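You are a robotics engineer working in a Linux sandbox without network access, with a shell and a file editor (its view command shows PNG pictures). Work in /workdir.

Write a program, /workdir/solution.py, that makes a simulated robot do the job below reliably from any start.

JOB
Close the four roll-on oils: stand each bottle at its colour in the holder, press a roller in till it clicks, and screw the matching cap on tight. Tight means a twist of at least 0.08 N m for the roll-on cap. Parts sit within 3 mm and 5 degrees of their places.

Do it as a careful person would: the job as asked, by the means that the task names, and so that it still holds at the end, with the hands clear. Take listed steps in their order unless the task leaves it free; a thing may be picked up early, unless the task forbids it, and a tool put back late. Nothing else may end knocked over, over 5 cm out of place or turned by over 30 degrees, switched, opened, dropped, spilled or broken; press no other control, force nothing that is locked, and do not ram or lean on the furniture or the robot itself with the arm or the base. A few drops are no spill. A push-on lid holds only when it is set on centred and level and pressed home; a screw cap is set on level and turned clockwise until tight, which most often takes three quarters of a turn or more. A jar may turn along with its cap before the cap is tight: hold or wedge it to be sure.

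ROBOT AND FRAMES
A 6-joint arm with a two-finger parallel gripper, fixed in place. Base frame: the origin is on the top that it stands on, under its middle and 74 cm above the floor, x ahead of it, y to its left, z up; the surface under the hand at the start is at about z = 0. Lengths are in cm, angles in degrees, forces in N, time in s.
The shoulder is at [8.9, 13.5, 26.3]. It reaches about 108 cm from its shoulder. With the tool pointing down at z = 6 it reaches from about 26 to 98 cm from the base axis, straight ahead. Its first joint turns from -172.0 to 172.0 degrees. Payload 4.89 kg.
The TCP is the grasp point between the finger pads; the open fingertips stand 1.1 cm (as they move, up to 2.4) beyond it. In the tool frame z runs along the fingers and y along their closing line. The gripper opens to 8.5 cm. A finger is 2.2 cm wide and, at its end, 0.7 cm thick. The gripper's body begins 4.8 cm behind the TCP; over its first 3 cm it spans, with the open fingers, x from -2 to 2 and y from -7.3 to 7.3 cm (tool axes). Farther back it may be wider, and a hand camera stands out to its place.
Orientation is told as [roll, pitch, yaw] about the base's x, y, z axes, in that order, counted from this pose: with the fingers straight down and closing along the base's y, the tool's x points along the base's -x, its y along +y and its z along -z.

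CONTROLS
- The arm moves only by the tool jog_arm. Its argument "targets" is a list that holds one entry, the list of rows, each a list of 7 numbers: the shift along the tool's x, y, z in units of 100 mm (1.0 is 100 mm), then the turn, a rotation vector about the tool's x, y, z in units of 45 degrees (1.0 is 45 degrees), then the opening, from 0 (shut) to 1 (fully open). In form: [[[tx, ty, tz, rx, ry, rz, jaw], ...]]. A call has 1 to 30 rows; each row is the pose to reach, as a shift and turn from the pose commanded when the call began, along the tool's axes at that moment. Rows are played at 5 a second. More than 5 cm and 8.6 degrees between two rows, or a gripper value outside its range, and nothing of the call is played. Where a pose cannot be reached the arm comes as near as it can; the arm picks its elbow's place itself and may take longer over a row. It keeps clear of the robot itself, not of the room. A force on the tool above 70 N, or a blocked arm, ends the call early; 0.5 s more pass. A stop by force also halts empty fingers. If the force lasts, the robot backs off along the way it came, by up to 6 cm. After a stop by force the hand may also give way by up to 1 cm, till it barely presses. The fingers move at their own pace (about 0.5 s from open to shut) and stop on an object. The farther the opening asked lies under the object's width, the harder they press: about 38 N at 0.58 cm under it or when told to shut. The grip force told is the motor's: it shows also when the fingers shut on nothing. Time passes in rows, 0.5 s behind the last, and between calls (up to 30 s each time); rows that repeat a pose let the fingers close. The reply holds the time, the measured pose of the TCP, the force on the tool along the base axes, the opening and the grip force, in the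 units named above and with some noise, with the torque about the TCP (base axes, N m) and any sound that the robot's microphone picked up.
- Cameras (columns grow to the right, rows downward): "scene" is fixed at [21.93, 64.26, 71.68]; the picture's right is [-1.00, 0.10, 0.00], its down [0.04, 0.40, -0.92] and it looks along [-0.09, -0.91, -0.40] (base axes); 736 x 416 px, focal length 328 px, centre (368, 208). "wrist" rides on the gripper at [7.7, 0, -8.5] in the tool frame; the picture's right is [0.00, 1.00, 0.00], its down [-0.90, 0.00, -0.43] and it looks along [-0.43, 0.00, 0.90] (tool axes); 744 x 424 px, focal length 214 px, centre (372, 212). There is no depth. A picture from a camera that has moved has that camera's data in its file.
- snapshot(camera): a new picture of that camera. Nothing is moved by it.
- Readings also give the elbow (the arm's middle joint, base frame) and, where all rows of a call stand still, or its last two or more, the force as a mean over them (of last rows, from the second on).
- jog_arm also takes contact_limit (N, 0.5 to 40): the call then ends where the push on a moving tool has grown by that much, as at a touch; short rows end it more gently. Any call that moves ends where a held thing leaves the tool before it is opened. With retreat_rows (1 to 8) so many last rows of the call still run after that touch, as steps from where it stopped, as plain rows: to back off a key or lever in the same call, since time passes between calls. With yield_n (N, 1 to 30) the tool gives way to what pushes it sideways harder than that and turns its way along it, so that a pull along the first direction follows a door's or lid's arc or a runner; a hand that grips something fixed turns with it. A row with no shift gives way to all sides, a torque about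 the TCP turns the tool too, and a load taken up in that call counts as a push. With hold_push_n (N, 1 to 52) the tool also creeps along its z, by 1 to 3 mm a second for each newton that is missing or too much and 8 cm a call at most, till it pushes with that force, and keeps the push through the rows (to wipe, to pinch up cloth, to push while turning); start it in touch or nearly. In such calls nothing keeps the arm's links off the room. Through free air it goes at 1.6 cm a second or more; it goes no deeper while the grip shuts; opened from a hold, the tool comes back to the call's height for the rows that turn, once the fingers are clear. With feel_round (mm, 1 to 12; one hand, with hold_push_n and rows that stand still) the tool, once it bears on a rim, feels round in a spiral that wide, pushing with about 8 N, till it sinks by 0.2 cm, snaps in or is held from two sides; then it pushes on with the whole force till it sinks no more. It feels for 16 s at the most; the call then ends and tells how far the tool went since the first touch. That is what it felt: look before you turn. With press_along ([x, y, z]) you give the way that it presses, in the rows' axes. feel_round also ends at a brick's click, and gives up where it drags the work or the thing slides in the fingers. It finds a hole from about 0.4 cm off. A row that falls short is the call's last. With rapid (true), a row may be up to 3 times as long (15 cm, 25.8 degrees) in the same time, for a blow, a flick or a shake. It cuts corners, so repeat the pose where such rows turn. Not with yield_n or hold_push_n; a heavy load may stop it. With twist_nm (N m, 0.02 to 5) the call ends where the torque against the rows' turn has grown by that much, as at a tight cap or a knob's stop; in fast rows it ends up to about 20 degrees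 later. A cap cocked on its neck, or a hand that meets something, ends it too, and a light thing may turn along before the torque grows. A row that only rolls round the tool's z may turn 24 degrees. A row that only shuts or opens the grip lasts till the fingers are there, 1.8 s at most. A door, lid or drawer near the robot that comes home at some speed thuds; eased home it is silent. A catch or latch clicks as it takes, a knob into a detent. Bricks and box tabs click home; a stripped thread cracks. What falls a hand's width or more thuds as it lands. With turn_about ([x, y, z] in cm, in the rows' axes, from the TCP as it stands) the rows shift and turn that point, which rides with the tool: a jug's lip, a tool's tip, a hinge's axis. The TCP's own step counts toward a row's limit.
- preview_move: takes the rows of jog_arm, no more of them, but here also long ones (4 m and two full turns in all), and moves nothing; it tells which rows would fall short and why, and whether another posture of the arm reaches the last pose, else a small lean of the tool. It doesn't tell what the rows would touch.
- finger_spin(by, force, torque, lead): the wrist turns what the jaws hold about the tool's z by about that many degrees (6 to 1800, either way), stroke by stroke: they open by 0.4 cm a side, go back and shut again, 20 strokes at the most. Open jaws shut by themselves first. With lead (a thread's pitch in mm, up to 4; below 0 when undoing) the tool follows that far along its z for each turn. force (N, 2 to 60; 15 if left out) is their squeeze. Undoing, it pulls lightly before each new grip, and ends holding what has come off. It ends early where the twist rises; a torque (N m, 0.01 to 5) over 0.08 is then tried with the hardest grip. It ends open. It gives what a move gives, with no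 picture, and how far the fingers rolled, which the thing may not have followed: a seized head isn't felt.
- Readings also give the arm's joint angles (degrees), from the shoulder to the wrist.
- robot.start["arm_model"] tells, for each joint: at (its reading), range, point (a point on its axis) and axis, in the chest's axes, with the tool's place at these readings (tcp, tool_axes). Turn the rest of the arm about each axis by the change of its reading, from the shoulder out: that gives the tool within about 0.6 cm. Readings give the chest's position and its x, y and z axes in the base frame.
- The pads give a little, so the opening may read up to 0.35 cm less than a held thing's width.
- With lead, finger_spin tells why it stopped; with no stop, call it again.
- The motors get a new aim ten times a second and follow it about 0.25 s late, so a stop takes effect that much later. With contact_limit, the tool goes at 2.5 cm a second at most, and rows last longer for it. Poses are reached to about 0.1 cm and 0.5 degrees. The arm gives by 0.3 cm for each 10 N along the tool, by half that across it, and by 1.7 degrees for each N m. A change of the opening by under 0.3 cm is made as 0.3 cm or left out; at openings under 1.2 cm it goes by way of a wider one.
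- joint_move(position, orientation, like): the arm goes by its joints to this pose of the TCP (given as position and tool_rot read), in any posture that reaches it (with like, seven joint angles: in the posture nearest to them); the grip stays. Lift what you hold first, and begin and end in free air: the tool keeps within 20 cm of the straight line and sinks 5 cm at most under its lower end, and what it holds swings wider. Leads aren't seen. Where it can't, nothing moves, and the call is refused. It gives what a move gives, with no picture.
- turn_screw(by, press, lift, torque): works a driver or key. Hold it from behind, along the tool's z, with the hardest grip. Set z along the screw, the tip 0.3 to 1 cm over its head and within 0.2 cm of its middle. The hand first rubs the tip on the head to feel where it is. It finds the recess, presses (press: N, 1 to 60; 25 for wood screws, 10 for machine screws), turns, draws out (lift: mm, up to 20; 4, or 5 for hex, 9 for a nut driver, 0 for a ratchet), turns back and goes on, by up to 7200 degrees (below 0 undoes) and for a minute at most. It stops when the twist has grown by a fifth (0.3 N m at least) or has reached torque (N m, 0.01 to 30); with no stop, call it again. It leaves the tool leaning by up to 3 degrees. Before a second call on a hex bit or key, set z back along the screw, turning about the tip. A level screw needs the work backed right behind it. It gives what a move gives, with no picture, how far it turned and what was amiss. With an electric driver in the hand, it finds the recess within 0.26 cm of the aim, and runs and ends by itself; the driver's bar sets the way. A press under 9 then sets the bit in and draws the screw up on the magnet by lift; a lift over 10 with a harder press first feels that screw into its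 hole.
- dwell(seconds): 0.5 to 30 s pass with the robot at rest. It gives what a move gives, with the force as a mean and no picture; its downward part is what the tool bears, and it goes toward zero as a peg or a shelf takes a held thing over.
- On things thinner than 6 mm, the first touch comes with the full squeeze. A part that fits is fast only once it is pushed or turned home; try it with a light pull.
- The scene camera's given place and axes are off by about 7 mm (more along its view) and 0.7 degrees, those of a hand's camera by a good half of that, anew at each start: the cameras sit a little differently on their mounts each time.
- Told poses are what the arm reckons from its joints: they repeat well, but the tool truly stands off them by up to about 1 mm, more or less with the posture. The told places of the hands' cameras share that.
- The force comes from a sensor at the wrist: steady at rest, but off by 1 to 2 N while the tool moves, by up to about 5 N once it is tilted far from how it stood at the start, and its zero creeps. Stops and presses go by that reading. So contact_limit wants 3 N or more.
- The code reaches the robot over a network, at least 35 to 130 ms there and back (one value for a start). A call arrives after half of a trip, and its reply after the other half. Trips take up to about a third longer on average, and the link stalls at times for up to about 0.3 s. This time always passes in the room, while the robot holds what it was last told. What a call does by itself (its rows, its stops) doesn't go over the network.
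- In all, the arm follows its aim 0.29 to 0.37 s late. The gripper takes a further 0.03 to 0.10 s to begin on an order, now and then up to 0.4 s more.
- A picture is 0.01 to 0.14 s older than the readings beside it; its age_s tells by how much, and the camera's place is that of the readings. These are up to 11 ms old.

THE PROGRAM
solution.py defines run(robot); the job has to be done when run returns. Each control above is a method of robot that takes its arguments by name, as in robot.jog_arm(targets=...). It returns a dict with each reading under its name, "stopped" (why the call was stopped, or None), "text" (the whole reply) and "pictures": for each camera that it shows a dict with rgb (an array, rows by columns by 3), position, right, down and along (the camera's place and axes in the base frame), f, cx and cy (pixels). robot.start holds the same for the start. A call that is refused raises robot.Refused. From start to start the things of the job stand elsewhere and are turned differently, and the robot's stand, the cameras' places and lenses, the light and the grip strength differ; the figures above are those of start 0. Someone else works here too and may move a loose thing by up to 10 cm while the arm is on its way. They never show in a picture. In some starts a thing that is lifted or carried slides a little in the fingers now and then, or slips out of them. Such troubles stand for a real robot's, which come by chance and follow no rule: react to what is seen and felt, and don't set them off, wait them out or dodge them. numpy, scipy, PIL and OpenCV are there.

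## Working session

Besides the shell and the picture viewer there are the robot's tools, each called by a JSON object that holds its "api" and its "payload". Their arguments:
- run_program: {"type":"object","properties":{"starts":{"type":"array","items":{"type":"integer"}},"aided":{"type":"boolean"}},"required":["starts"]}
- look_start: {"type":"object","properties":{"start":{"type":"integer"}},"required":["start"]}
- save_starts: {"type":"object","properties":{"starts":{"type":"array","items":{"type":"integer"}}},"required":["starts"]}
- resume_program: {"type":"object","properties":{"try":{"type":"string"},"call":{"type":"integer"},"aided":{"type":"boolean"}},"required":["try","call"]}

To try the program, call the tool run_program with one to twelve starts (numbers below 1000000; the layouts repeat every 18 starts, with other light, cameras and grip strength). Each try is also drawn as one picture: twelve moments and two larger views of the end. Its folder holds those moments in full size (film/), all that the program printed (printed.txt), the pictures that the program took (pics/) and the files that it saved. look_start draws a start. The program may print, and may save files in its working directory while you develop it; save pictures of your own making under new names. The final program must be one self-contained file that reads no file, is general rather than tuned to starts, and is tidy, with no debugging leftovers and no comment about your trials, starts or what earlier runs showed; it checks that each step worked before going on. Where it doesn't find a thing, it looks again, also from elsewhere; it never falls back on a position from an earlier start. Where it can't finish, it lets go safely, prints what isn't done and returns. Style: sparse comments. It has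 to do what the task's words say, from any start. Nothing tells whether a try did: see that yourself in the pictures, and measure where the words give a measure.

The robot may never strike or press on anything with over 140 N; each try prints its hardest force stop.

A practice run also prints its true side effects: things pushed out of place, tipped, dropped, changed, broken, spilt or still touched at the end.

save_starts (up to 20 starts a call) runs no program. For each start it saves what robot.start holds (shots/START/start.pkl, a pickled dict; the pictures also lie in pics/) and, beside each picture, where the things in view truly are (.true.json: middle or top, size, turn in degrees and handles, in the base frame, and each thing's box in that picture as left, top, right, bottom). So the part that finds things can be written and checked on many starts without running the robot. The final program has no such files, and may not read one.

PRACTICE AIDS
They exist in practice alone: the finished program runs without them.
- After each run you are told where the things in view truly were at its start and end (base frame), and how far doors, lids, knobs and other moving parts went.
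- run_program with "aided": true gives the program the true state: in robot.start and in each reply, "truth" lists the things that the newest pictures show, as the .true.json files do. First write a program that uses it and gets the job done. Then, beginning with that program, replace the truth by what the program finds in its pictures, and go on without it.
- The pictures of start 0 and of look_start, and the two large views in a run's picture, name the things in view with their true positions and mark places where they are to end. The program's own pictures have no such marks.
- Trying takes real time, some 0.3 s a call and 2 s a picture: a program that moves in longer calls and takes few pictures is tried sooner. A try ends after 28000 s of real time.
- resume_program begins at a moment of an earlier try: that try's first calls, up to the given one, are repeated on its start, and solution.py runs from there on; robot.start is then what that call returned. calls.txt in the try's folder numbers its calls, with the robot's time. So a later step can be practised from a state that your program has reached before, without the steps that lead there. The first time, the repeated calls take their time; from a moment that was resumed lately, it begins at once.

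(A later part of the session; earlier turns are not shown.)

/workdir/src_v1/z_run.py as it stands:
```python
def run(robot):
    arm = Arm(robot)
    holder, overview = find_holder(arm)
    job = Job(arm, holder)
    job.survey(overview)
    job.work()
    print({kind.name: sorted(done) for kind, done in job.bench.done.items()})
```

```bash
cd /workdir && ls -la . src && cat build.sh && wc -l src/*.py && cat src/a_base.py src/b_view.py
```

```text
.:
total 308
drwxr-xr-x  9 agent agent  4096 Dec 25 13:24 .
drwxr-xr-x 22 root  root   4096 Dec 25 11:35 ..
-rwxr-xr-x  1 agent agent   100 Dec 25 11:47 build.sh
-rw-r--r--  1 agent agent 67950 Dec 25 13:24 core.py
-rw-r--r--  1 agent agent  3583 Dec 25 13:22 dev.py
-rw-r--r--  1 agent agent   926 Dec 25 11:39 exp1.py
-rw-r--r--  1 agent agent  2086 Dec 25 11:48 exp2.py
-rw-r--r--  1 agent agent  5756 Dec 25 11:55 exp3.py
-rw-r--r--  1 agent agent  1415 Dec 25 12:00 exp4.py
-rw-r--r--  1 agent agent  1738 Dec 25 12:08 layouts.py
-rw-r--r--  1 agent agent  1699 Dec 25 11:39 lib0.py
drwxr-xr-x  2 agent agent  4096 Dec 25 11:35 pics
drwxr-xr-x 23 agent agent  4096 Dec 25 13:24 runs
drwxr-xr-x 19 agent agent  4096 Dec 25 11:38 shots
-rw-r--r--  1 agent agent   614 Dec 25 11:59 show.py
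-rw-r--r--  1 agent agent 68737 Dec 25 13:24 solution.py
drwxr-xr-x  2 agent agent  4096 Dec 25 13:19 src
drwxr-xr-x  2 agent agent  4096 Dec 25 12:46 src_v1
drwxr-xr-x  3 agent agent  4096 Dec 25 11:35 start0
-rw-r--r--  1 agent agent  1162 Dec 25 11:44 t1.py
-rw-r--r--  1 agent agent   909 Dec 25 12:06 t10.py
-rw-r--r--  1 agent agent  1614 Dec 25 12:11 t11.py
-rw-r--r--  1 agent agent  1710 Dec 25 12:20 t12.py
-rw-r--r--  1 agent agent  1581 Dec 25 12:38 t13.py
-rw-r--r--  1 agent agent  1517 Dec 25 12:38 t14.py
-rw-r--r--  1 agent agent  1457 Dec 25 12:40 t15.py
-rw-r--r--  1 agent agent   985 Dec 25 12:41 t16.py
-rw-r--r--  1 agent agent   356 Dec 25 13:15 t17.py
-rw-r--r--  1 agent agent   248 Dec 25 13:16 t18.py
-rw-r--r--  1 agent agent   885 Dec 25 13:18 t19.py
-rw-r--r--  1 agent agent   695 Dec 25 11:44 t2.py
-rw-r--r--  1 agent agent   858 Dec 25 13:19 t20.py
-rw-r--r--  1 agent agent  1172 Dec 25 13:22 t21.py
-rw-r--r--  1 agent agent   518 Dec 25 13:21 t22.py
-rw-r--r--  1 agent agent   697 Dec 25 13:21 t23.py
-rw-r--r--  1 agent agent  1460 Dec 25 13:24 t24.py
-rw-r--r--  1 agent agent   488 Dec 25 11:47 t3.py
-rw-r--r--  1 agent agent  2378 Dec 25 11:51 t4.py
-rw-r--r--  1 agent agent  2240 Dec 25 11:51 t5.py
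-rw-r--r--  1 agent agent   928 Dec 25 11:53 t6.py
-rw-r--r--  1 agent agent  2351 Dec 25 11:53 t7.py
-rw-r--r--  1 agent agent   968 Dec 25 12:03 t8.py
-rw-r--r--  1 agent agent  1048 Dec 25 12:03 t9.py
drwxr-xr-x  2 agent agent  4096 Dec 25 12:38 tmp

src:
total 108
drwxr-xr-x 2 agent agent  4096 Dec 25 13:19 .
drwxr-xr-x 9 agent agent  4096 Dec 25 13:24 ..
-rw-r--r-- 1 agent agent  1500 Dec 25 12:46 a_base.py
-rw-r--r-- 1 agent agent  5399 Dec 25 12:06 b_view.py
-rw-r--r-- 1 agent agent  5483 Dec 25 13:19 c_holder.py
-rw-r--r-- 1 agent agent 10547 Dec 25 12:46 d_parts.py
-rw-r--r-- 1 agent agent 11081 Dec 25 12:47 e_bench.py
-rw-r--r-- 1 agent agent  7214 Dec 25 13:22 m_arm.py
-rw-r--r-- 1 agent agent 13695 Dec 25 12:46 n_hand.py
-rw-r--r-- 1 agent agent 13031 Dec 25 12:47 o_job.py
-rw-r--r-- 1 agent agent  4298 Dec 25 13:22 z_dev.py
-rw-r--r-- 1 agent agent   222 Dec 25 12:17 z_run.py
-rw-r--r-- 1 agent agent   787 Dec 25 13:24 z_x.py
#!/bin/bash
cd /workdir; cat src/[a-y]_*.py > core.py; cat core.py ${1:-src/z_run.py} > solution.py
   57 src/a_base.py
  111 src/b_view.py
  118 src/c_holder.py
  252 src/d_parts.py
  208 src/e_bench.py
  147 src/m_arm.py
  277 src/n_hand.py
  277 src/o_job.py
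   65 src/z_dev.py
    7 src/z_run.py
   11 src/z_x.py
 1530 total
"""Close four roll-on oils: bottles into the holder, rollers pressed in, caps screwed on.

Lengths are in cm and angles in degrees, in the base frame unless said otherwise.
"""
import itertools
from contextlib import suppress
from dataclasses import dataclass, replace
from functools import lru_cache

import cv2
import numpy as np
from scipy.optimize import least_squares
from scipy.spatial.transform import Rotation

UP = np.array([0.0, 0.0, 1.0])
TOOL_DOWN = np.diag([-1.0, 1.0, -1.0])

# name: (hue, half the hue range, least saturation)
HUES = {"orange": (33, 20, 0.30), "green": (133, 32, 0.17), "purple": (267, 27, 0.17),
        "pink": (338, 32, 0.11), "blue": (210, 20, 0.30)}
COLOURS = ("orange", "green", "pink", "purple")


def unit(v):
    v = np.asarray(v, float)
    return v / np.linalg.norm(v, axis=-1, keepdims=True)


def wrap(angle, period=360.0):
    return (angle + period / 2) % period - period / 2


def heading(yaw):
    return np.array([np.cos(np.radians(yaw)), np.sin(np.radians(yaw)), 0.0])


def bearing(v):
    return float(np.degrees(np.arctan2(v[1], v[0])))


def at_height(p, z):
    return np.array([p[0], p[1], z], float)


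def apart(p, q):
    return float(np.hypot(p[0] - q[0], p[1] - q[1]))


def turn(vector):
    return Rotation.from_rotvec(vector, degrees=True).as_matrix()


def tool(yaw, lean=0.0):
    """Tool axes. At yaw 0 the camera is on the -x side; a lean above 0 brings it on top."""
    return turn([0, 0, yaw]) @ turn([0, lean, 0]) @ TOOL_DOWN


# ---------------------------------------------------------------- pictures

class View:
    """A white-balanced picture with its camera.

    `mount` corrects the told camera pose; `tips` are corners of the two fingertips.
    """

    def __init__(self, picture, mount, tips=None):
        self.f = float(picture["f"])
        self.centre = np.array([picture["cx"], picture["cy"]]) - 0.5
        self.told_position = np.array(picture["position"], float)
        self.told_axes = np.column_stack([picture[k] for k in ("right", "down", "along")])
        self.tips = tips
        self.set_mount(mount)
        rgb = np.asarray(picture["rgb"], np.float32)[:, :, :3]
        small = cv2.resize(rgb, None, fx=0.25, fy=0.25, interpolation=cv2.INTER_AREA).reshape(-1, 3)
        grey = small.mean(1)
        low, high = np.percentile(grey, [15, 50])
        dark = small[(grey >= low) & (grey <= high)] + 1.0
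        cast = np.median(dark / dark.mean(1, keepdims=True), 0)
        # clipped highlights carry no cast
        fade = np.clip((255.0 - rgb.min(2, keepdims=True)) / 40.0, 0, 1)
        self.rgb = (rgb * (1 + (1 / cast - 1) * fade)).astype(np.float32)
        self.size = np.array(rgb.shape[1::-1])
        self._maps = {}

    def set_mount(self, mount):
        self.position = self.told_position + self.told_axes @ mount[:3]
        self.axes = self.told_axes @ turn(mount[3:])

    def project(self, points):
        local = (np.asarray(points) - self.position) @ self.axes
        return self.centre + self.f * local[..., :2] / np.maximum(local[..., 2:], 0.5)

    def cast(self, pixel, z):
        """Where the pixel's ray meets the height z, or None."""
        ray = self.axes @ np.append((np.asarray(pixel) - self.centre) / self.f, 1.0)
        if ray[2] > -0.2 * np.linalg.norm(ray):
            return None
        return self.position + ray * (z - self.position[2]) / ray[2]

    def shows(self, pixels, margin=2.0):
        """Which pixels are in the picture and clear of the gripper."""
        u, v = pixels[..., 0], pixels[..., 1]
        ok = (u > margin) & (v > margin) & (u < self.size[0] - 1 - margin) & (v < self.size[1] - 1 - margin)
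        if self.tips is None:
            return ok
        tips = self.project(self.tips)
        middle, inner = tips[:, 0].mean(), np.abs(tips[:, 0] - tips[:, 0].mean()).min()
        side = np.abs(u - middle)
        top = tips[:, 1].min() + 0.45 * np.clip(side - inner - 25, 0, 240)
        return ok & ((v < top - margin) | ((side < inner - margin) & (v < tips[:, 1].min() + 80)))

    def map(self, name):
        """Brightness ("white"), how much of a named colour there is, or pink that may be washed out ("pale")."""
        if name not in self._maps:
            r, g, b = self.rgb.transpose(2, 0, 1)
            if name == "white":
                found = (r + g + b) / 3
            elif name == "pale":
                found = self.map("pink") + 0.4 * self.map("white")
            else:
                hue = np.radians(HUES[name][0])
                found = (r - (g + b) / 2) * np.cos(hue) + 0.866 * (g - b) * np.sin(hue)
            self._maps[name] = np.ascontiguousarray(found, np.float32)
        return self._maps[name]

    def mask(self, name):
        if "hsv" not in self._maps:
            self._maps["hsv"] = cv2.cvtColor(cv2.GaussianBlur(self.rgb, (0, 0), 0.8), cv2.COLOR_RGB2HSV)
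        if ("mask", name) not in self._maps:
            h, s, v = self._maps["hsv"].transpose(2, 0, 1)
            hue, spread, least = HUES[name]
            found = (np.abs(wrap(h - hue)) < spread) & (s > least) & (s * v > 13)
            self._maps["mask", name] = found.astype(np.uint8)
        return self._maps["mask", name]

    def blobs(self, mask, z):
        """Middle and area of each patch of the mask, as if it lay at height z."""
        _, _, stats, middles = cv2.connectedComponentsWithStats(mask)
        found = []
        for (*_, count), pixel in zip(stats[1:], middles[1:]):
            point = self.cast(pixel, z) if count >= 8 else None
            if point is not None:
                depth = (point - self.position) @ self.axes[:, 2]
                found.append((point, count * depth ** 3 / self.f ** 2 / (self.position[2] - z)))
        return found


def sample(image, pixels):
    flat = np.asarray(pixels, np.float32).reshape(-1, 1, 2)
    values = [cv2.remap(image, flat[i:i + 30000], None, cv2.INTER_LINEAR, borderMode=cv2.BORDER_REPLICATE)
              for i in range(0, len(flat), 30000)]
    return np.concatenate(values).reshape(pixels.shape[:-1] + image.shape[2:])


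def find_edges(image, pixels, normals, reach):
    """Offset along each normal to where the image falls most steeply, and the size of that fall."""
    steps = np.arange(-reach - 2.0, reach + 2.01, 0.5)
    along = normals[:, ::-1] * [1, -1]
    lines = pixels[:, None] + steps[:, None] * normals[:, None]
    profile = sum(sample(image, lines + k * along[:, None]) for k in (-0.8, 0, 0.8)) / 3
    fall = profile[:, :-4] + profile[:, 1:-3] - profile[:, 3:-1] - profile[:, 4:]
    steps = steps[2:-2]
    best = np.argmax((fall * (1 - 0.25 * (steps / (reach + 1)) ** 2))[:, 1:-1], 1) + 1
    before, peak, after = (fall[np.arange(len(best)), best + k] for k in (-1, 0, 1))
    shift = np.clip(0.5 * (before - after) / np.minimum(before - 2 * peak + after, -1e-6), -1, 1)
    return steps[best] + 0.5 * shift, peak / 2
```

```bash
cd /workdir && cat src/c_holder.py src/d_parts.py
```

```text
# ---------------------------------------------------------------- the holder

HOLDER_HALF = (12.5, 3.5)
HOLDER_TOP = 3.0
PITCH = 6.2
LABEL_HALF = (2.0, 0.85)
LABEL_OFF = 2.15
POCKET_HALF = 1.25
POCKET_OFF = -0.5
SLOTS = (np.arange(4) - 1.5) * PITCH


@dataclass
class Holder:
    """Its x runs along the row of pockets, its y toward the colour labels."""
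    x: float
    y: float
    yaw: float
    colours: tuple

    def place(self, local):
        return np.asarray(local, float) @ turn([0, 0, self.yaw]).T + [self.x, self.y, 0.0]

    def local(self, points):
        return (np.asarray(points, float) - [self.x, self.y, 0.0]) @ turn([0, 0, self.yaw])

    def pocket(self, colour):
        return self.place([SLOTS[self.colours.index(colour)], POCKET_OFF, 0.0])

    def covers(self, point, margin=0.0):
        return bool(np.all(np.abs(self.local(point)[:2]) < np.add(HOLDER_HALF, margin)))


def rectangle(x, y, half_x, half_y, z, step=0.35):
    """Points on a level rectangle's sides, with their outward directions."""
    points, outward = [], []
    for (nx, ny), half, out in (((1, 0), half_y, half_x), ((0, 1), half_x, half_y)):
        for sign, s in itertools.product((1, -1), np.linspace(0.3 - half, half - 0.3, int(2 * half / step))):
            points.append([x + nx * sign * out + ny * s, y + ny * sign * out + nx * s, z])
            outward.append([nx * sign, ny * sign, 0.0])
    return np.array(points), np.array(outward)


def rate_holder(view, holder):
    """How well a holder with this pose fits the picture, and its colours in order."""
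    spots = [[(s + d, LABEL_OFF, HOLDER_TOP) for d in (-1.2, 0, 1.2)] for s in SLOTS]
    labels = view.project(holder.place(spots))
    if not view.shows(labels).all():
        return 0.0, None
    amounts = {c: sample(view.mask(c).astype(np.float32), labels).mean(1) for c in COLOURS}
    order = max(itertools.permutations(COLOURS), key=lambda o: sum(amounts[c][i] for i, c in enumerate(o)))
    top = [(x, y, HOLDER_TOP) for x in (-PITCH, 0, PITCH) for y in (-2.3, -0.5)]
    around = [(x, y, 0.0) for x in (-9, -3, 3, 9) for y in (-7.0, 6.5)]
    light, dark = (sample(view.map("white"), view.project(holder.place(p))) for p in (top, around))
    plate = np.mean(light > 1.3 * np.median(dark))
    return plate * sum(amounts[c][i] for i, c in enumerate(order)) / 4, order


def spot_holder(view):
    """The holder by its row of labels, with its rating."""
    marks = [(c, p) for c in COLOURS for p, area in view.blobs(view.mask(c), HOLDER_TOP) if 2.5 < area < 15]
    best = (0.0, None)
    for (c1, p), (c2, q) in itertools.permutations(marks, 2):
        steps = round(apart(p, q) / PITCH)
        if c1 == c2 or not 2 <= steps <= 3 or abs(apart(p, q) / steps / PITCH - 1) > 0.1:
            continue
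        yaw = bearing(q - p)
        for first in range(4 - steps):
            middle = (p + q) / 2 - heading(yaw) * (SLOTS[first] + steps * PITCH / 2) - heading(yaw + 90) * LABEL_OFF
            holder = Holder(middle[0], middle[1], yaw, COLOURS)
            rating, holder.colours = rate_holder(view, holder)
            if rating > best[0]:
                best = (rating, holder)
    return best


HOLDER_EDGES = [rectangle(s, LABEL_OFF, *LABEL_HALF, HOLDER_TOP) for s in SLOTS]
HOLDER_EDGES.append(rectangle(0, 0, *HOLDER_HALF, HOLDER_TOP))


def holder_edges(view, holder, reach):
    """Model points on the labels' and the top's edges, and where the picture has them."""
    found = []
    for index, (points, outward) in enumerate(HOLDER_EDGES):
        pixels = view.project(holder.place(points))
        along = unit(view.project(holder.place(points + 0.05 * np.cross(outward, UP))) - pixels)
        normals = along[:, ::-1] * [1, -1]
        out = view.project(holder.place(points + 0.05 * outward)) - pixels
        normals *= np.sign(np.sum(normals * out, 1, keepdims=True))
        label = index < 4
        offsets, falls = find_edges(view.map(holder.colours[index] if label else "white"), pixels, normals, reach)
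        ok = view.shows(pixels, reach + 2) & (falls > (8 if label else 20))
        found.append((points[ok], (pixels + offsets[:, None] * normals)[ok], normals[ok], np.full(ok.sum(), label)))
    return [np.concatenate(column) for column in zip(*found)]


def fit_holder(views, holder, mount, calibrate=False):
    """Refines the holder's pose, and with `calibrate` the camera's mount; also gives the misfit in pixels."""
    first = np.array([holder.x, holder.y, holder.yaw, *mount, 0.0, 0.0])
    firmness = np.array([0.1, 0.1, 0.1, *[3.0 if calibrate else 1e3] * 6, 1.0, 1.0])
    state = first.copy()

    def misfit(x, edges):
        moved, rows = Holder(*x[:3], holder.colours), []
        for view, (points, pixels, normals, label) in zip(views, edges):
            view.set_mount(x[3:9])
            rows.append(np.sum((view.project(moved.place(points)) - pixels) * normals, 1) + np.where(label, *x[9:]))
        return np.concatenate(rows + [(x - first) * firmness])

    for reach in (9, 5, 3, 2) if calibrate else (5, 3, 2):
        for view in views:
            view.set_mount(state[3:9])
        edges = [holder_edges(view, Holder(*state[:3], holder.colours), reach) for view in views]
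        state = least_squares(misfit, state, args=(edges,), loss="soft_l1", f_scale=0.3, max_nfev=25).x
    errors = np.abs(misfit(state, edges)[:-len(state)])
    return Holder(*state[:3], holder.colours), state[3:9], np.median(errors) if len(errors) > 60 else np.inf


# ---------------------------------------------------------------- the loose parts

def lathe(*profile):
    """Corners of a convex round piece from (radius, height) pairs."""
    angles = np.linspace(0, 2 * np.pi, 32, endpoint=False)
    return np.concatenate([np.column_stack([r * np.cos(angles), r * np.sin(angles), np.full(32, z)])
                           for r, z in profile])


def cuboid(half, low, high):
    return np.array(list(itertools.product((-half, half), (-half, half), (low, high))))


@dataclass(eq=False)
class Kind:
    """A part's shape about its middle; z runs from its foot to its head."""
    name: str
    length: float
    radius: float
    width: float       # where it is gripped
    lying_height: float
    lying_tilt: float
    pieces: tuple


BOTTLE = Kind("bottle", 7.0, 1.2, 2.4, 1.2, 90, (cuboid(1.2, -3.5, 2.0), lathe((0.8, 2.0), (0.8, 3.5))))
SUNK_BOTTLE = replace(BOTTLE, pieces=(cuboid(1.2, -1.1, 2.0), BOTTLE.pieces[1]))   # what the holder leaves in sight
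CAP = Kind("cap", 3.3, 1.2, 2.4, 1.2, 90, (lathe((1.2, -1.65), (1.2, 1.55), (1.1, 1.65)),))
ROLLER = Kind("roller", 2.2, 0.8, 1.4, 0.75, 97, (
    lathe((0.44, -1.1), (0.6, -0.93), (0.6, -0.38)), lathe((0.78, -0.38), (0.78, -0.22)),
    lathe((0.7, -0.22), (0.7, 0.66), (0.5, 0.87))))


@dataclass(eq=False)
class Part:
    """`tilt` is 0 when it stands and 180 when upside down; lying, its head points along `yaw`."""
    kind: Kind
    colour: str
    centre: np.ndarray
    yaw: float = 0.0
    tilt: float = 0.0
    rating: float = 0.0
    laid: bool = False     # put there by the robot

    @property
    def axes(self):
        return turn([0, 0, self.yaw]) @ turn([0, self.tilt, 0])

    @property
    def lying(self):
        return 45 < self.tilt < 135

    @property
    def upright(self):
        return self.tilt <= 45

    @property
    def shade(self):
        return "pale" if self.kind is CAP and self.colour == "pink" else self.colour

    @property
    def half_height(self):
        return self.kind.lying_height if self.lying else self.kind.length / 2

    @property
    def foot(self):
        return self.place([0, 0, -self.kind.length / 2])

    def place(self, local):
        return np.asarray(local) @ self.axes.T + self.centre

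    def __str__(self):
        return self.kind.name if self.kind is ROLLER else f"{self.colour} {self.kind.name}"


def outline(view, part, spacing=1.5):
    """The part's outline in the picture: its own points, their pixels and the outward normals."""
    hulls = []
    for piece in part.kind.pieces:
        pixels = view.project(part.place(piece))
        order = cv2.convexHull(pixels.astype(np.float32), returnPoints=False)[:, 0]
        corners = pixels[order]
        sides = np.roll(corners, -1, 0) - corners
        lengths = np.linalg.norm(sides, axis=1) + 1e-9
        normals = sides[:, ::-1] * [1, -1] / lengths[:, None]
        normals *= np.sign(np.sum(normals * (corners - corners.mean(0))))
        hulls.append((piece[order], corners, lengths, normals))
    found = []
    for index, (points, corners, lengths, normals) in enumerate(hulls):
        ends = np.cumsum(lengths)
        at = np.arange(0.01, ends[-1], max(spacing, ends[-1] / 150))
        side = np.searchsorted(ends, at)
        share = (1 - (ends[side] - at) / lengths[side])[:, None]
        own = points[side] * (1 - share) + points[(side + 1) % len(points)] * share
        pixels = view.project(part.place(own))
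        free = np.ones(len(own), bool)
        for other, (_, corners2, _, normals2) in enumerate(hulls):
            if other != index:
                free &= (pixels @ normals2.T - np.sum(corners2 * normals2, 1)).max(1) > 0.3
        found.append((own[free], pixels[free], normals[side][free]))
    return [np.concatenate(column) for column in zip(*found)]


def part_edges(view, part, reach):
    points, pixels, normals = outline(view, part)
    ok = view.shows(pixels, reach + 2)
    if ok.sum() < 5:
        return None
    offsets, falls = find_edges(view.map(part.shade), pixels[ok], normals[ok], reach)
    clear = falls > max(5.0, 0.25 * np.percentile(falls, 70))
    return points[ok][clear], (pixels[ok] + offsets[:, None] * normals[ok])[clear], normals[ok][clear]


def fit_part(views, part, free="xya", reaches=(5, 3, 2)):
    """Fits the outline to the pictures' edges. `free` names what may change: x, y, z, yaw (a), tilt (t)."""
    if not part.lying and part.kind in (CAP, ROLLER):
        free = free.replace("a", "")
    chosen = ["xyzat".index(k) for k in free]
    scale = np.array([1.0, 1.0, 1.0, 40.0, 40.0])

    def moved(change):
        full = np.zeros(5)
        full[chosen] = change
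        full *= scale
        return replace(part, centre=part.centre + full[:3], yaw=part.yaw + full[3], tilt=part.tilt + full[4])

    for reach in reaches:
        edges = [(view, e) for view in views if (e := part_edges(view, part, reach)) is not None]
        if sum(len(e[0]) for _, e in edges) < 12:
            break

        def misfit(change):
            trial = moved(change)
            return np.concatenate([np.sum((v.project(trial.place(p)) - q) * n, 1) for v, (p, q, n) in edges])

        errors = misfit(np.zeros(len(chosen)))
        slopes = np.column_stack([(misfit(1e-3 * e) - errors) / 1e-3 for e in np.eye(len(chosen))]
                                 + [np.ones(len(errors))])
        prior = np.diag([2.0] * len(chosen) + [0.1 * len(errors)])
        step = np.zeros(len(chosen) + 1)
        for softness in (reach, 0.5 * reach, 0.3 * reach, 0.2 * reach):
            weights = 1 / (1 + ((errors + slopes @ step) / softness) ** 2)
            step = -np.linalg.solve(slopes.T * weights @ slopes + prior, slopes.T @ (weights * errors))
        part = moved(step[:-1])
    return part


def rate_part(view, part):
    """The share of the part's outline that lies on an edge of its colour; None when out of sight."""
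    _, pixels, normals = outline(view, part)
    ok = view.shows(pixels, 4)
    if len(pixels) < 10 or ok.mean() < 0.6:
        return None
    pixels, normals = pixels[ok], normals[ok]
    image, within = view.map(part.shade), pixels - 2.5 * normals
    inside, outside = (np.median(sample(image, p)) for p in (within, pixels + 3.5 * normals))
    tints = {c: np.mean(sample(view.map(c), within)) for c in HUES}
    tint = max(tints, key=tints.get)
    if part.kind is ROLLER:
        if inside < 1.25 * outside or tints[tint] > 0.2 * inside:
            return 0.0
    elif tint != part.colour or tints[tint] < 6:
        return 0.0
    offsets, falls = find_edges(image, pixels, normals, 2.5)
    offsets -= np.clip(np.median(offsets), -0.5, 0.5)
    return float(np.mean((falls > max(0.2 * (inside - outside), 4.0)) * np.exp(-offsets ** 2 / 1.3)))


def rated(views, part):
    """The part with its rating over those pictures that have it in sight; near ones count most."""
    marks = [(r, np.linalg.norm(v.position - part.centre) ** -2) for v in views
             if (r := rate_part(v, part)) is not None]
    if not marks:
        return replace(part, rating=0.0)
    ratings, weights = np.array(marks).T
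    return replace(part, rating=0.3 * ratings.max() + 0.7 * np.average(ratings, weights=weights))


def hollowness(views, cap, end):
    """How much the cap's end (-1 foot, 1 head) looks like a hole within a rim: votes, above 0 if open."""
    angles = np.linspace(0, 2 * np.pi, 24, endpoint=False)
    ring = np.column_stack([np.cos(angles), np.sin(angles), 0 * angles])
    face = np.array([0, 0, end * CAP.length / 2])
    votes = 0.0
    for view in views:
        sight = view.position - cap.place(face)
        size = end * unit(sight) @ cap.axes[:, 2] * view.f / np.linalg.norm(sight)
        rings = view.project(cap.place(np.multiply.outer((1.02, 0.62, 0.25, 0.5, 0.7), ring) + face))
        if size > 2.8 and view.shows(rings).all() and (rate_part(view, cap) or 0) > 0.4:
            light = np.log(np.maximum(sample(view.map("white"), rings), 1.0))
            contrast = np.percentile(light[0] - light[1], 70)
            uneven = np.ptp(np.percentile(light[2:], [10, 90]))
            votes += np.clip((contrast + uneven - 0.62) / 0.15, -1, 1) * (size / 6) ** 2
    return votes


def face_cap(views, cap):
    """The cap with its head and foot the right way round."""
    if hollowness(views, cap, 1) - hollowness(views, cap, -1) < 0.15:
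        return cap
    return replace(cap, yaw=cap.yaw + 180) if cap.lying else replace(cap, tilt=180 - cap.tilt)


def silhouette(view, part, origin, shape, grow=0):
    mask = np.zeros(shape, np.uint8)
    for piece in part.kind.pieces:
        hull = cv2.convexHull((view.project(part.place(piece)) - origin).astype(np.float32))
        corners = np.round(np.clip(hull, -2000, 2000) * 8).astype(np.int32)
        cv2.fillConvexPoly(mask, corners, 1, shift=3)
        if grow:
            cv2.polylines(mask, [corners], True, 1, 2 * grow + 1, shift=3)
    return mask


def guesses(view, kind, colour, patch, origin, level):
    """For each way that the kind can rest, the pose whose silhouette best matches the patch."""
    rows, columns = np.nonzero(patch)
    pixel = np.array([columns.mean(), rows.mean()]) + origin
    lying = (kind.lying_height, kind.lying_tilt, range(0, 180 if kind is CAP else 360, 20))
    standing = (kind.length / 2, 0, range(0, 90 if kind is BOTTLE else 1, 22))
    found = []
    for height, tilt, yaws in (standing, lying):
        centre = view.cast(pixel, height)
        if centre is None:
            continue
        centre = view.cast(pixel, height + level(centre))
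        best = (0.5, None)
        for yaw in yaws:
            part = Part(kind, colour, centre, yaw, tilt)
            mask = silhouette(view, part, origin, patch.shape)
            if not 0.4 < mask.sum() / len(rows) < 2.5:
                break
            overlap = (mask & patch).sum() / (mask | patch).sum()
            if overlap > best[0]:
                best = (overlap, part)
        if best[1] is not None:
            found.append(best[1])
    return found


def settle(views, part):
    """Fits the part to the pictures and finds out which way round it is."""
    part = rated(views, fit_part(views, part))
    if part.kind is CAP:
        return face_cap(views, part)
    if part.lying:
        shift = heading(part.yaw) * (-0.23 if part.kind is ROLLER else 0.0)
        other = rated(views, fit_part(views, replace(part, yaw=part.yaw + 180, centre=part.centre + shift)))
        return max(part, other, key=lambda p: p.rating)
    return part
```

```bash
cd /workdir && cat src/e_bench.py src/m_arm.py
```

```text
# ---------------------------------------------------------------- the bench and what is in the way

CARD_HALF, CARD_HEIGHT, CARD_DEPTH = 21.0, 26.5, 19.3
CARD_SLOPE = np.radians(63)
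BLOCK_HALF, BLOCK_TOP = 5.5, 1.8
POCKET_FLOOR = 0.6
STAND = (0.5, -6.3, 0.0, 15.0, 16.2, 11.0)   # the robot's own base plate: x, y, yaw, half sizes, top
SURE = 0.55


def spot_card(views, holder):
    """The leaning instruction card behind the holder: the middle of its foot and its yaw, or None."""
    slope = np.array([0, -np.cos(CARD_SLOPE), np.sin(CARD_SLOPE)])
    pairs = [([x, 0, 0] + 0.9 * slope, [x, 0.9, 0]) for x in np.linspace(-19, 19, 14)]
    pairs += [([side * (CARD_HALF - 0.9), 0, 0] + up * slope, [side * (CARD_HALF + 0.9), 0, 0] + up * slope)
              for side in (-1, 1) for up in (1, 2, 3.5, 5, 8, 12)]
    pairs = np.array(pairs, float)
    grid = (np.arange(-20, 21, 1.5), np.arange(-30, -6, 1.0), np.arange(-20, 21, 2.5))
    for _ in range(2):
        poses = np.array(list(itertools.product(*grid)))
        turns = turn(poses[:, 2:] * UP)
        points = holder.place(np.einsum("nij,pkj->npki", turns, pairs) + (poses * [1, 1, 0])[:, None, None])
        total, count = np.zeros(points.shape[:2]), np.full(points.shape[:2], 0.3)
        for view in views:
            pixels = view.project(points)
            seen = view.shows(pixels).all(2)
            light = np.log(sample(view.map("white"), pixels) + 5)
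            total += seen * np.clip((light[..., 0] - light[..., 1]) / 0.5, -1, 1)
            count += seen
        ratings = (total / count).mean(1)
        best = poses[ratings >= ratings.max() - 0.01].mean(0)
        grid = [value + np.linspace(-1, 1, 9) * span for value, span in zip(best, (1.6, 1.2, 2.5))]
    if ratings.max() < 0.35:
        return None
    return holder.place([best[0], best[1], 0]), holder.yaw + best[2]


def spot_block(views):
    """The blue block as an obstacle, or None."""
    best = (0.6, None)
    for view in views:
        contours, _ = cv2.findContours(view.mask("blue"), cv2.RETR_EXTERNAL, cv2.CHAIN_APPROX_NONE)
        for contour in (c[::3, 0] for c in contours if len(c) > 100):
            points = [view.cast(pixel, BLOCK_TOP) for pixel in contour]
            if any(p is None for p in points):
                continue
            points = np.array(points, np.float32)[:, :2].copy()
            (x, y), sides, yaw = cv2.minAreaRect(points)
            rating = cv2.contourArea(points) / (2 * BLOCK_HALF) ** 2
            rating = min(rating, 1.0) - 0.1 * np.abs(np.subtract(sides, 2 * BLOCK_HALF)).sum()
            if rating > best[0]:
                best = (rating, (x, y, yaw, sides[0] / 2, sides[1] / 2, BLOCK_TOP))
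    return best[1]


def inside_box(point, box, margin=0.0):
    local = (at_height(point, 0) - at_height(box, 0)) @ turn([0, 0, box[2]])
    return abs(local[0]) < box[3] + margin and abs(local[1]) < box[4] + margin


class Bench:
    """What is known of the table: the fixed things, the loose parts, and how far each oil has come."""

    def __init__(self, holder, start):
        self.holder = holder
        self.card = None
        self.block = None
        self.parts = []
        self.last_seen = None
        self.trodden = [np.zeros(3), np.array(start, float)]   # places known to be on the table
        self.done = {BOTTLE: set(), ROLLER: set(), CAP: set()}

    def seated(self, colour):
        centre = at_height(self.holder.pocket(colour), POCKET_FLOOR + BOTTLE.length / 2)
        return Part(BOTTLE, colour, centre, self.holder.yaw)

    def level(self, point):
        """The height of the surface at this place."""
        if self.holder.covers(point):
            return HOLDER_TOP
        return BLOCK_TOP if self.block and inside_box(point, self.block) else 0.0

    def on_table(self, point, margin):
        corners = np.array(self.trodden, np.float32)[:, :2].copy()
        return cv2.pointPolygonTest(cv2.convexHull(corners), (float(point[0]), float(point[1])), True) > margin

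    def find(self, kind, colour=None):
        return [p for p in self.parts if p.kind is kind and (kind is ROLLER or colour in (None, p.colour))]

    def missing(self):
        """Kind and colour of each loose part whose place isn't known."""
        wanted = [(kind, c) for kind in (BOTTLE, CAP) for c in COLOURS
                  if c not in self.done[kind] and not self.find(kind, c)]
        return wanted + [(ROLLER, "white")] * (len(COLOURS) - len(self.done[ROLLER]) - len(self.find(ROLLER)))

    def tallest_loose(self):
        """How high a loose part may stand, wherever it is."""
        return BOTTLE.length if len(self.done[BOTTLE]) < len(COLOURS) else CAP.length

    def forget(self, part):
        self.parts = [p for p in self.parts if p is not part]

    def lose(self, part):
        """Forgets the part, to look for it again from where it was."""
        self.forget(part)
        self.last_seen = part.centre

    def remember(self, part):
        same = self.find(part.kind, part.colour)
        if part.kind is ROLLER:
            same = [p for p in same if apart(p.centre, part.centre) < 1.3]
        self.parts = [p for p in self.parts if p not in same] + [part]
        return part

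    def card_gap(self, points):
        local = (points - self.card[0]) @ turn([0, 0, self.card[1]])
        face = local[..., 1] * np.sin(CARD_SLOPE) + local[..., 2] * np.cos(CARD_SLOPE)
        outside = np.stack([np.abs(local[..., 0]) - CARD_HALF,
                            np.max([face, -local[..., 1] - CARD_DEPTH, local[..., 2] - CARD_HEIGHT], 0)])
        return np.linalg.norm(np.maximum(outside, 0), axis=0) + np.minimum(outside.max(0), 0)

    def boxes(self, ignore=None):
        holder = self.holder
        found = [STAND, (holder.x, holder.y, holder.yaw, *HOLDER_HALF, HOLDER_TOP),
                 (holder.x, holder.y, holder.yaw, HOLDER_HALF[0] + 2.2, 1.2, 0.7)]
        found += [self.block] if self.block else []
        for part in self.parts + [self.seated(c) for c in self.done[BOTTLE]]:
            if part is ignore:
                continue
            (x, y, z), radius, half = part.centre, part.kind.radius, part.kind.length / 2
            if part.lying:
                found.append((x, y, part.yaw, half, radius, z + radius))
            elif part.kind is not BOTTLE:
                found.append((x, y, part.yaw, radius, radius, z + half))
            else:
                neck = (1.2, 2.0) if part.colour in self.done[CAP] else (0.8, 1.6 * (part.colour in self.done[ROLLER]))
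                found += [(x, y, part.yaw, radius, radius, z + 2.0), (x, y, part.yaw, neck[0], neck[0], z + half + neck[1])]
        return np.array(found, float)

    def clearance(self, spheres, boxes):
        """The least gap between spheres (x, y, z, radius) and the things on the table."""
        dx, dy = spheres[:, :1] - boxes[:, 0], spheres[:, 1:2] - boxes[:, 1]
        cos, sin = np.cos(np.radians(boxes[:, 2])), np.sin(np.radians(boxes[:, 2]))
        outside = np.stack([np.abs(dx * cos + dy * sin) - boxes[:, 3], np.abs(dy * cos - dx * sin) - boxes[:, 4],
                            spheres[:, 2:3] - boxes[:, 5]])
        gaps = (np.linalg.norm(np.maximum(outside, 0), axis=0) + np.minimum(outside.max(0), 0)).min(1)
        if self.card:
            gaps = np.minimum(gaps, self.card_gap(spheres[:, :3]) - 0.3)
        return float((gaps - spheres[:, 3]).min())

    def backdrop(self, view):
        """Mask of the holder, of what stands in it, and of the card."""
        shape = view.rgb.shape[:2]
        mask = np.zeros(shape, np.uint8)
        for colour in self.done[BOTTLE]:
            bottle = self.seated(colour)
            for rise in (0.0, 2.0):
                mask |= silhouette(view, replace(bottle, centre=bottle.centre + rise * UP), 0, shape, 3)
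        faces = [self.holder.place(rectangle(s, LABEL_OFF, 2.3, 1.15, HOLDER_TOP)[0]) for s in SLOTS]
        faces.append(self.holder.place(rectangle(0, 0, HOLDER_HALF[0] + 2.4, 1.4, 0.4)[0]))
        if self.card:
            slope = np.array([0, -np.cos(CARD_SLOPE), np.sin(CARD_SLOPE)])
            sheet = np.array([[x, 0, 0] + up * slope for x in np.linspace(-21, 21, 22) for up in np.arange(0.5, 30)])
            faces.append(sheet @ turn([0, 0, self.card[1]]).T + self.card[0])
        for face in faces:
            face = face[(face - view.position) @ view.axes[:, 2] > 2]
            if len(face) > 2:
                cv2.fillConvexPoly(mask, cv2.convexHull(np.round(view.project(face)).astype(np.int32)), 1)
        return mask

    def patches(self, view, explained):
        """Coloured or bright patches that nothing known accounts for: colour, mask and the mask's origin."""
        grey = cv2.GaussianBlur(view.map("white"), (0, 0), 0.8)
        masks = [(c, view.mask(c)) for c in COLOURS]
        masks += [("white", (grey > least).astype(np.uint8)) for least in (205, 135, 170, 100, 240, 70)]
        for colour, mask in masks:
            _, labels, stats, middles = cv2.connectedComponentsWithStats(mask)
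            for index in np.nonzero((stats[1:, 4] > 40) & (stats[1:, 4] < 15000))[0] + 1:
                left, top, width, height, count = stats[index]
                point = view.cast(middles[index], 1.0)
                if point is None or apart(point, view.position) > 1.3 * view.position[2]:
                    continue
                patch = labels[top:top + height, left:left + width] == index
                if explained[top:top + height, left:left + width][patch].mean() < 0.5 and view.shows(middles[index], 5):
                    yield colour, np.pad(patch, 12).astype(np.uint8), np.array([left - 12, top - 12])

    def scan(self, views):
        """Finds the parts in the pictures that aren't where they were thought to be."""
        sure = [p for p in self.parts if rated(views, p).rating > 0.4]
        for view in views:
            explained = self.backdrop(view)
            for part in sure:
                explained |= silhouette(view, part, 0, explained.shape, 3)
            for colour, patch, origin in self.patches(view, explained):
                kinds = [(ROLLER, colour), (CAP, "pink")] if colour == "white" else [(BOTTLE, colour), (CAP, colour)]
                options = [guess for kind, shade in kinds if shade not in self.done[kind]
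                           for guess in guesses(view, kind, shade, patch, origin, self.level)]
                options = [rated([view], fit_part([view], guess)) for guess in options]
                options = [settle(views, p) for p in options if p.rating > SURE]
                part = max(options, key=lambda p: p.rating, default=None)
                if part is None or part.rating < SURE:
                    continue
                rivals = [p for p in sure if p.kind is part.kind is not ROLLER and p.colour == part.colour]
                if all(rated(views, p).rating < part.rating for p in rivals):
                    sure = [p for p in sure if p not in rivals] + [self.remember(part)]
                    explained |= silhouette(view, part, 0, explained.shape, 3)


# ---------------------------------------------------------------- the arm

FULL_GAP = 8.5
CAMERA_OUT = 7.7
UPPER_ARM, FOREARM = 42.5, 39.2
WRIST_BACK, WRIST_LINK, FOREARM_ASIDE = 24.2, 10.0, 12.7
MAST, MAST_RADIUS = (-12.0, -14.0), 13.0   # the forearm keeps this far from the robot's mast


def tip_reach(gap):
    """How far the fingertips stand beyond the TCP at this opening."""
    return np.sqrt(5.75 ** 2 - (3.7 - (FULL_GAP - gap) / 2) ** 2) - 3.3


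def tip_corners(position, axes, gap):
    corners = [(x, side * gap / 2, tip_reach(gap)) for x in (-1.1, 1.1) for side in (-1, 1)]
    return np.array(corners) @ axes.T + position


@lru_cache(maxsize=None)
def hand_spheres(gap):
    """Spheres (x, y, z, radius) in the tool frame that cover the gripper and its camera."""
    tip, half = tip_reach(gap), gap / 2
    finger = [(x, half + 0.35, tip - back, 0.4 + 0.07 * back) for x in (-0.7, 0.7) for back in (0.4, 1.2, 2.1, 3.0)]
    finger += [(x, half + 1.0, tip - 4.2, 1.0) for x in (-0.9, 0.9)]
    finger += [(0, y, z, 1.0) for y, z in np.linspace((half + 2.3, tip - 5.0), (6.2, tip - 9.4), 5)]
    finger += [(x, y, z, 0.9) for x in (-1.1, 1.1) for y, z in np.linspace((half + 0.75, tip - 5.3), (1.6, -7.3), 3)]
    finger += [(-4.6, 1.3, z, 1.3) for z in (-8.5, -11.0)]
    body = [(0, 0, -10.5, 4.2), (0, 0, -14.5, 4.2), (0, 0, -19.0, 4.5), (7.6, 0, -9.2, 2.9), (4.5, 0, -10.5, 2.0)]
    return np.array(finger + [(x, -y, z, r) for x, y, z, r in finger] + body)


class Trouble(Exception):
    """A step did not go as planned; the job goes on from a fresh look."""


class NoWay(Trouble):
    """The arm can't get to a pose, and has not set out."""


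class Arm:
    """Moves the tool through poses (x, y, z, yaw, lean)."""

    def __init__(self, robot):
        self.robot = robot
        self.mount = np.zeros(6)
        self.jaw = FULL_GAP
        model = {k: np.array(v, float) for k, v in robot.start["arm_model"].items()}
        self.shoulder = np.array(robot.start["chest position"], float) + model["point"][0]
        self.offset = abs((model["tcp"] - model["point"][0]) @ model["axis"][1])
        self.sounds = ""
        self.note(robot.start)
        self.camera = (robot.start["pictures"]["wrist"]["position"] - self.position) @ self.axes

    def note(self, reply):
        self.reply = reply
        self.position = np.array(reply["position"], float)
        self.axes = Rotation.from_euler("xyz", reply["tool_rot"], degrees=True).as_matrix() @ TOOL_DOWN
        self.gap = float(reply["finger_gap"])
        self.sounds += str(reply.get("heard", ""))
        unturned = reply["joint angles"][0] - reply["joint angles"][6]
        self.yaw = unturned + wrap(bearing(self.axes[:, 1]) - 90 - unturned)
        self.lean = float(np.degrees(np.arctan2(-self.axes[:, 2] @ heading(self.yaw), -self.axes[2, 2])))
        return reply

    def swing(self, p):
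        """The first joint's angle with the wrist over p: the yaw of an unturned wrist."""
        reach = max(apart(p, self.shoulder), self.offset + 1)
        return bearing(np.asarray(p)[:2] - self.shoulder[:2]) - np.degrees(np.arcsin(self.offset / reach))

    def wrist(self, pose):
        """The wrist's middle, the first joint's angle, the wrist link's direction and the last joint's angle."""
        axes = tool(*pose[3:])
        middle = pose[:3] - WRIST_BACK * axes[:, 2]
        swing = self.swing(middle)
        link = unit(np.cross(heading(swing + 90), axes[:, 2]))
        return middle, swing, link, bearing([link @ axes[:, 0], -link @ axes[:, 1]])

    def unwound(self, pose):
        """The same pose, its yaw counted as the last joint gets there."""
        _, swing, _, roll = self.wrist(pose)
        return np.array([*pose[:3], swing - roll + wrap(pose[3] - swing + roll), pose[4]])

    def posture(self, pose):
        """Points along the wrist and the forearm, and whether the arm can take this pose."""
        middle, swing, link, roll = self.wrist(pose)
        corner = middle + WRIST_LINK * link
        end = corner - FOREARM_ASIDE * heading(swing + 90)
        out, up = (end - self.shoulder) @ heading(swing), end[2] - self.shoulder[2]
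        span = np.hypot(out, up)
        bend = (UPPER_ARM ** 2 + span ** 2 - FOREARM ** 2) / (2 * UPPER_ARM * span)
        rise = np.arctan2(up, out) + np.arccos(min(bend, 1.0))
        elbow = self.shoulder + UPPER_ARM * (np.cos(rise) * heading(swing) + np.sin(rise) * UP)
        links = np.concatenate([np.linspace(middle, corner, 3), np.linspace(corner, end, 3)[1:],
                                np.linspace(end, elbow, 7)[1:]])
        free = np.linalg.norm(links[:, :2] - MAST, axis=1).min() > MAST_RADIUS
        return links, free and abs(roll) < 170 and out > 9 and 15.3 < span < UPPER_ARM + FOREARM - 0.7

    def pose(self, position=None):
        return np.array([*(self.position if position is None else position), self.yaw, self.lean])

    def row(self, pose):
        shift = self.axes.T @ (pose[:3] - self.position) / 10
        rotation = Rotation.from_matrix(self.axes.T @ tool(*pose[3:])).as_rotvec(degrees=True) / 45
        return [float(v) for v in (*shift, *rotation, np.clip(self.jaw / FULL_GAP, 0, 1))]

    def jog(self, rows, **options):
        reply = self.note(self.robot.jog_arm(targets=[rows], **options))
        return reply["stopped"] or ("out of reach" if "out of reach" in reply["text"] else None)

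    def steps(self, poses, length, angle):
        """The way to each of the poses in turn, cut into steps."""
        legs = []
        for first, last in zip([self.pose(), *poses], poses):
            change = last - first
            count = int(np.ceil(max(np.linalg.norm(change[:3]) / length, np.hypot(*change[3:]) / angle, 1)))
            legs.append(list(np.linspace(first, last, count + 1)[1:]))
        return legs

    def can_follow(self, poses):
        rows = [self.row(pose) for leg in self.steps(poses, 12.0, 40.0) for pose in leg]
        return "fall short" not in self.robot.preview_move(targets=[rows[:30]])["text"]

    def follow(self, poses, step=4.0, **options):
        """Goes through the poses, pausing at each; returns why it stopped early, or None."""
        path = [pose for leg in self.steps(poses, step, 7.0) for pose in leg + 2 * leg[-1:]][:-1]
        while path:
            count = len(path) if len(path) <= 30 else 20
            if stopped := self.jog([self.row(p) for p in path[:count]], **options):
                return stopped
            path = path[count:]
        return None

    def stay(self, rows, jaw=None, **options):
        """Rows that stand still: to work the fingers or to press."""
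        self.jaw = self.jaw if jaw is None else jaw
        return self.jog([[0.0] * 6 + [float(np.clip(self.jaw / FULL_GAP, 0, 1))]] * rows, **options)

    def view(self, reply):
        """The hand camera's picture, placed by the tool's own reading so that both share their error."""
        picture = dict(reply["pictures"]["wrist"], position=self.position + self.axes @ self.camera)
        return View(picture, self.mount, tip_corners(self.position, self.axes, self.gap))

    def look(self):
        return self.view(self.note(self.robot.snapshot(camera="wrist")))
```

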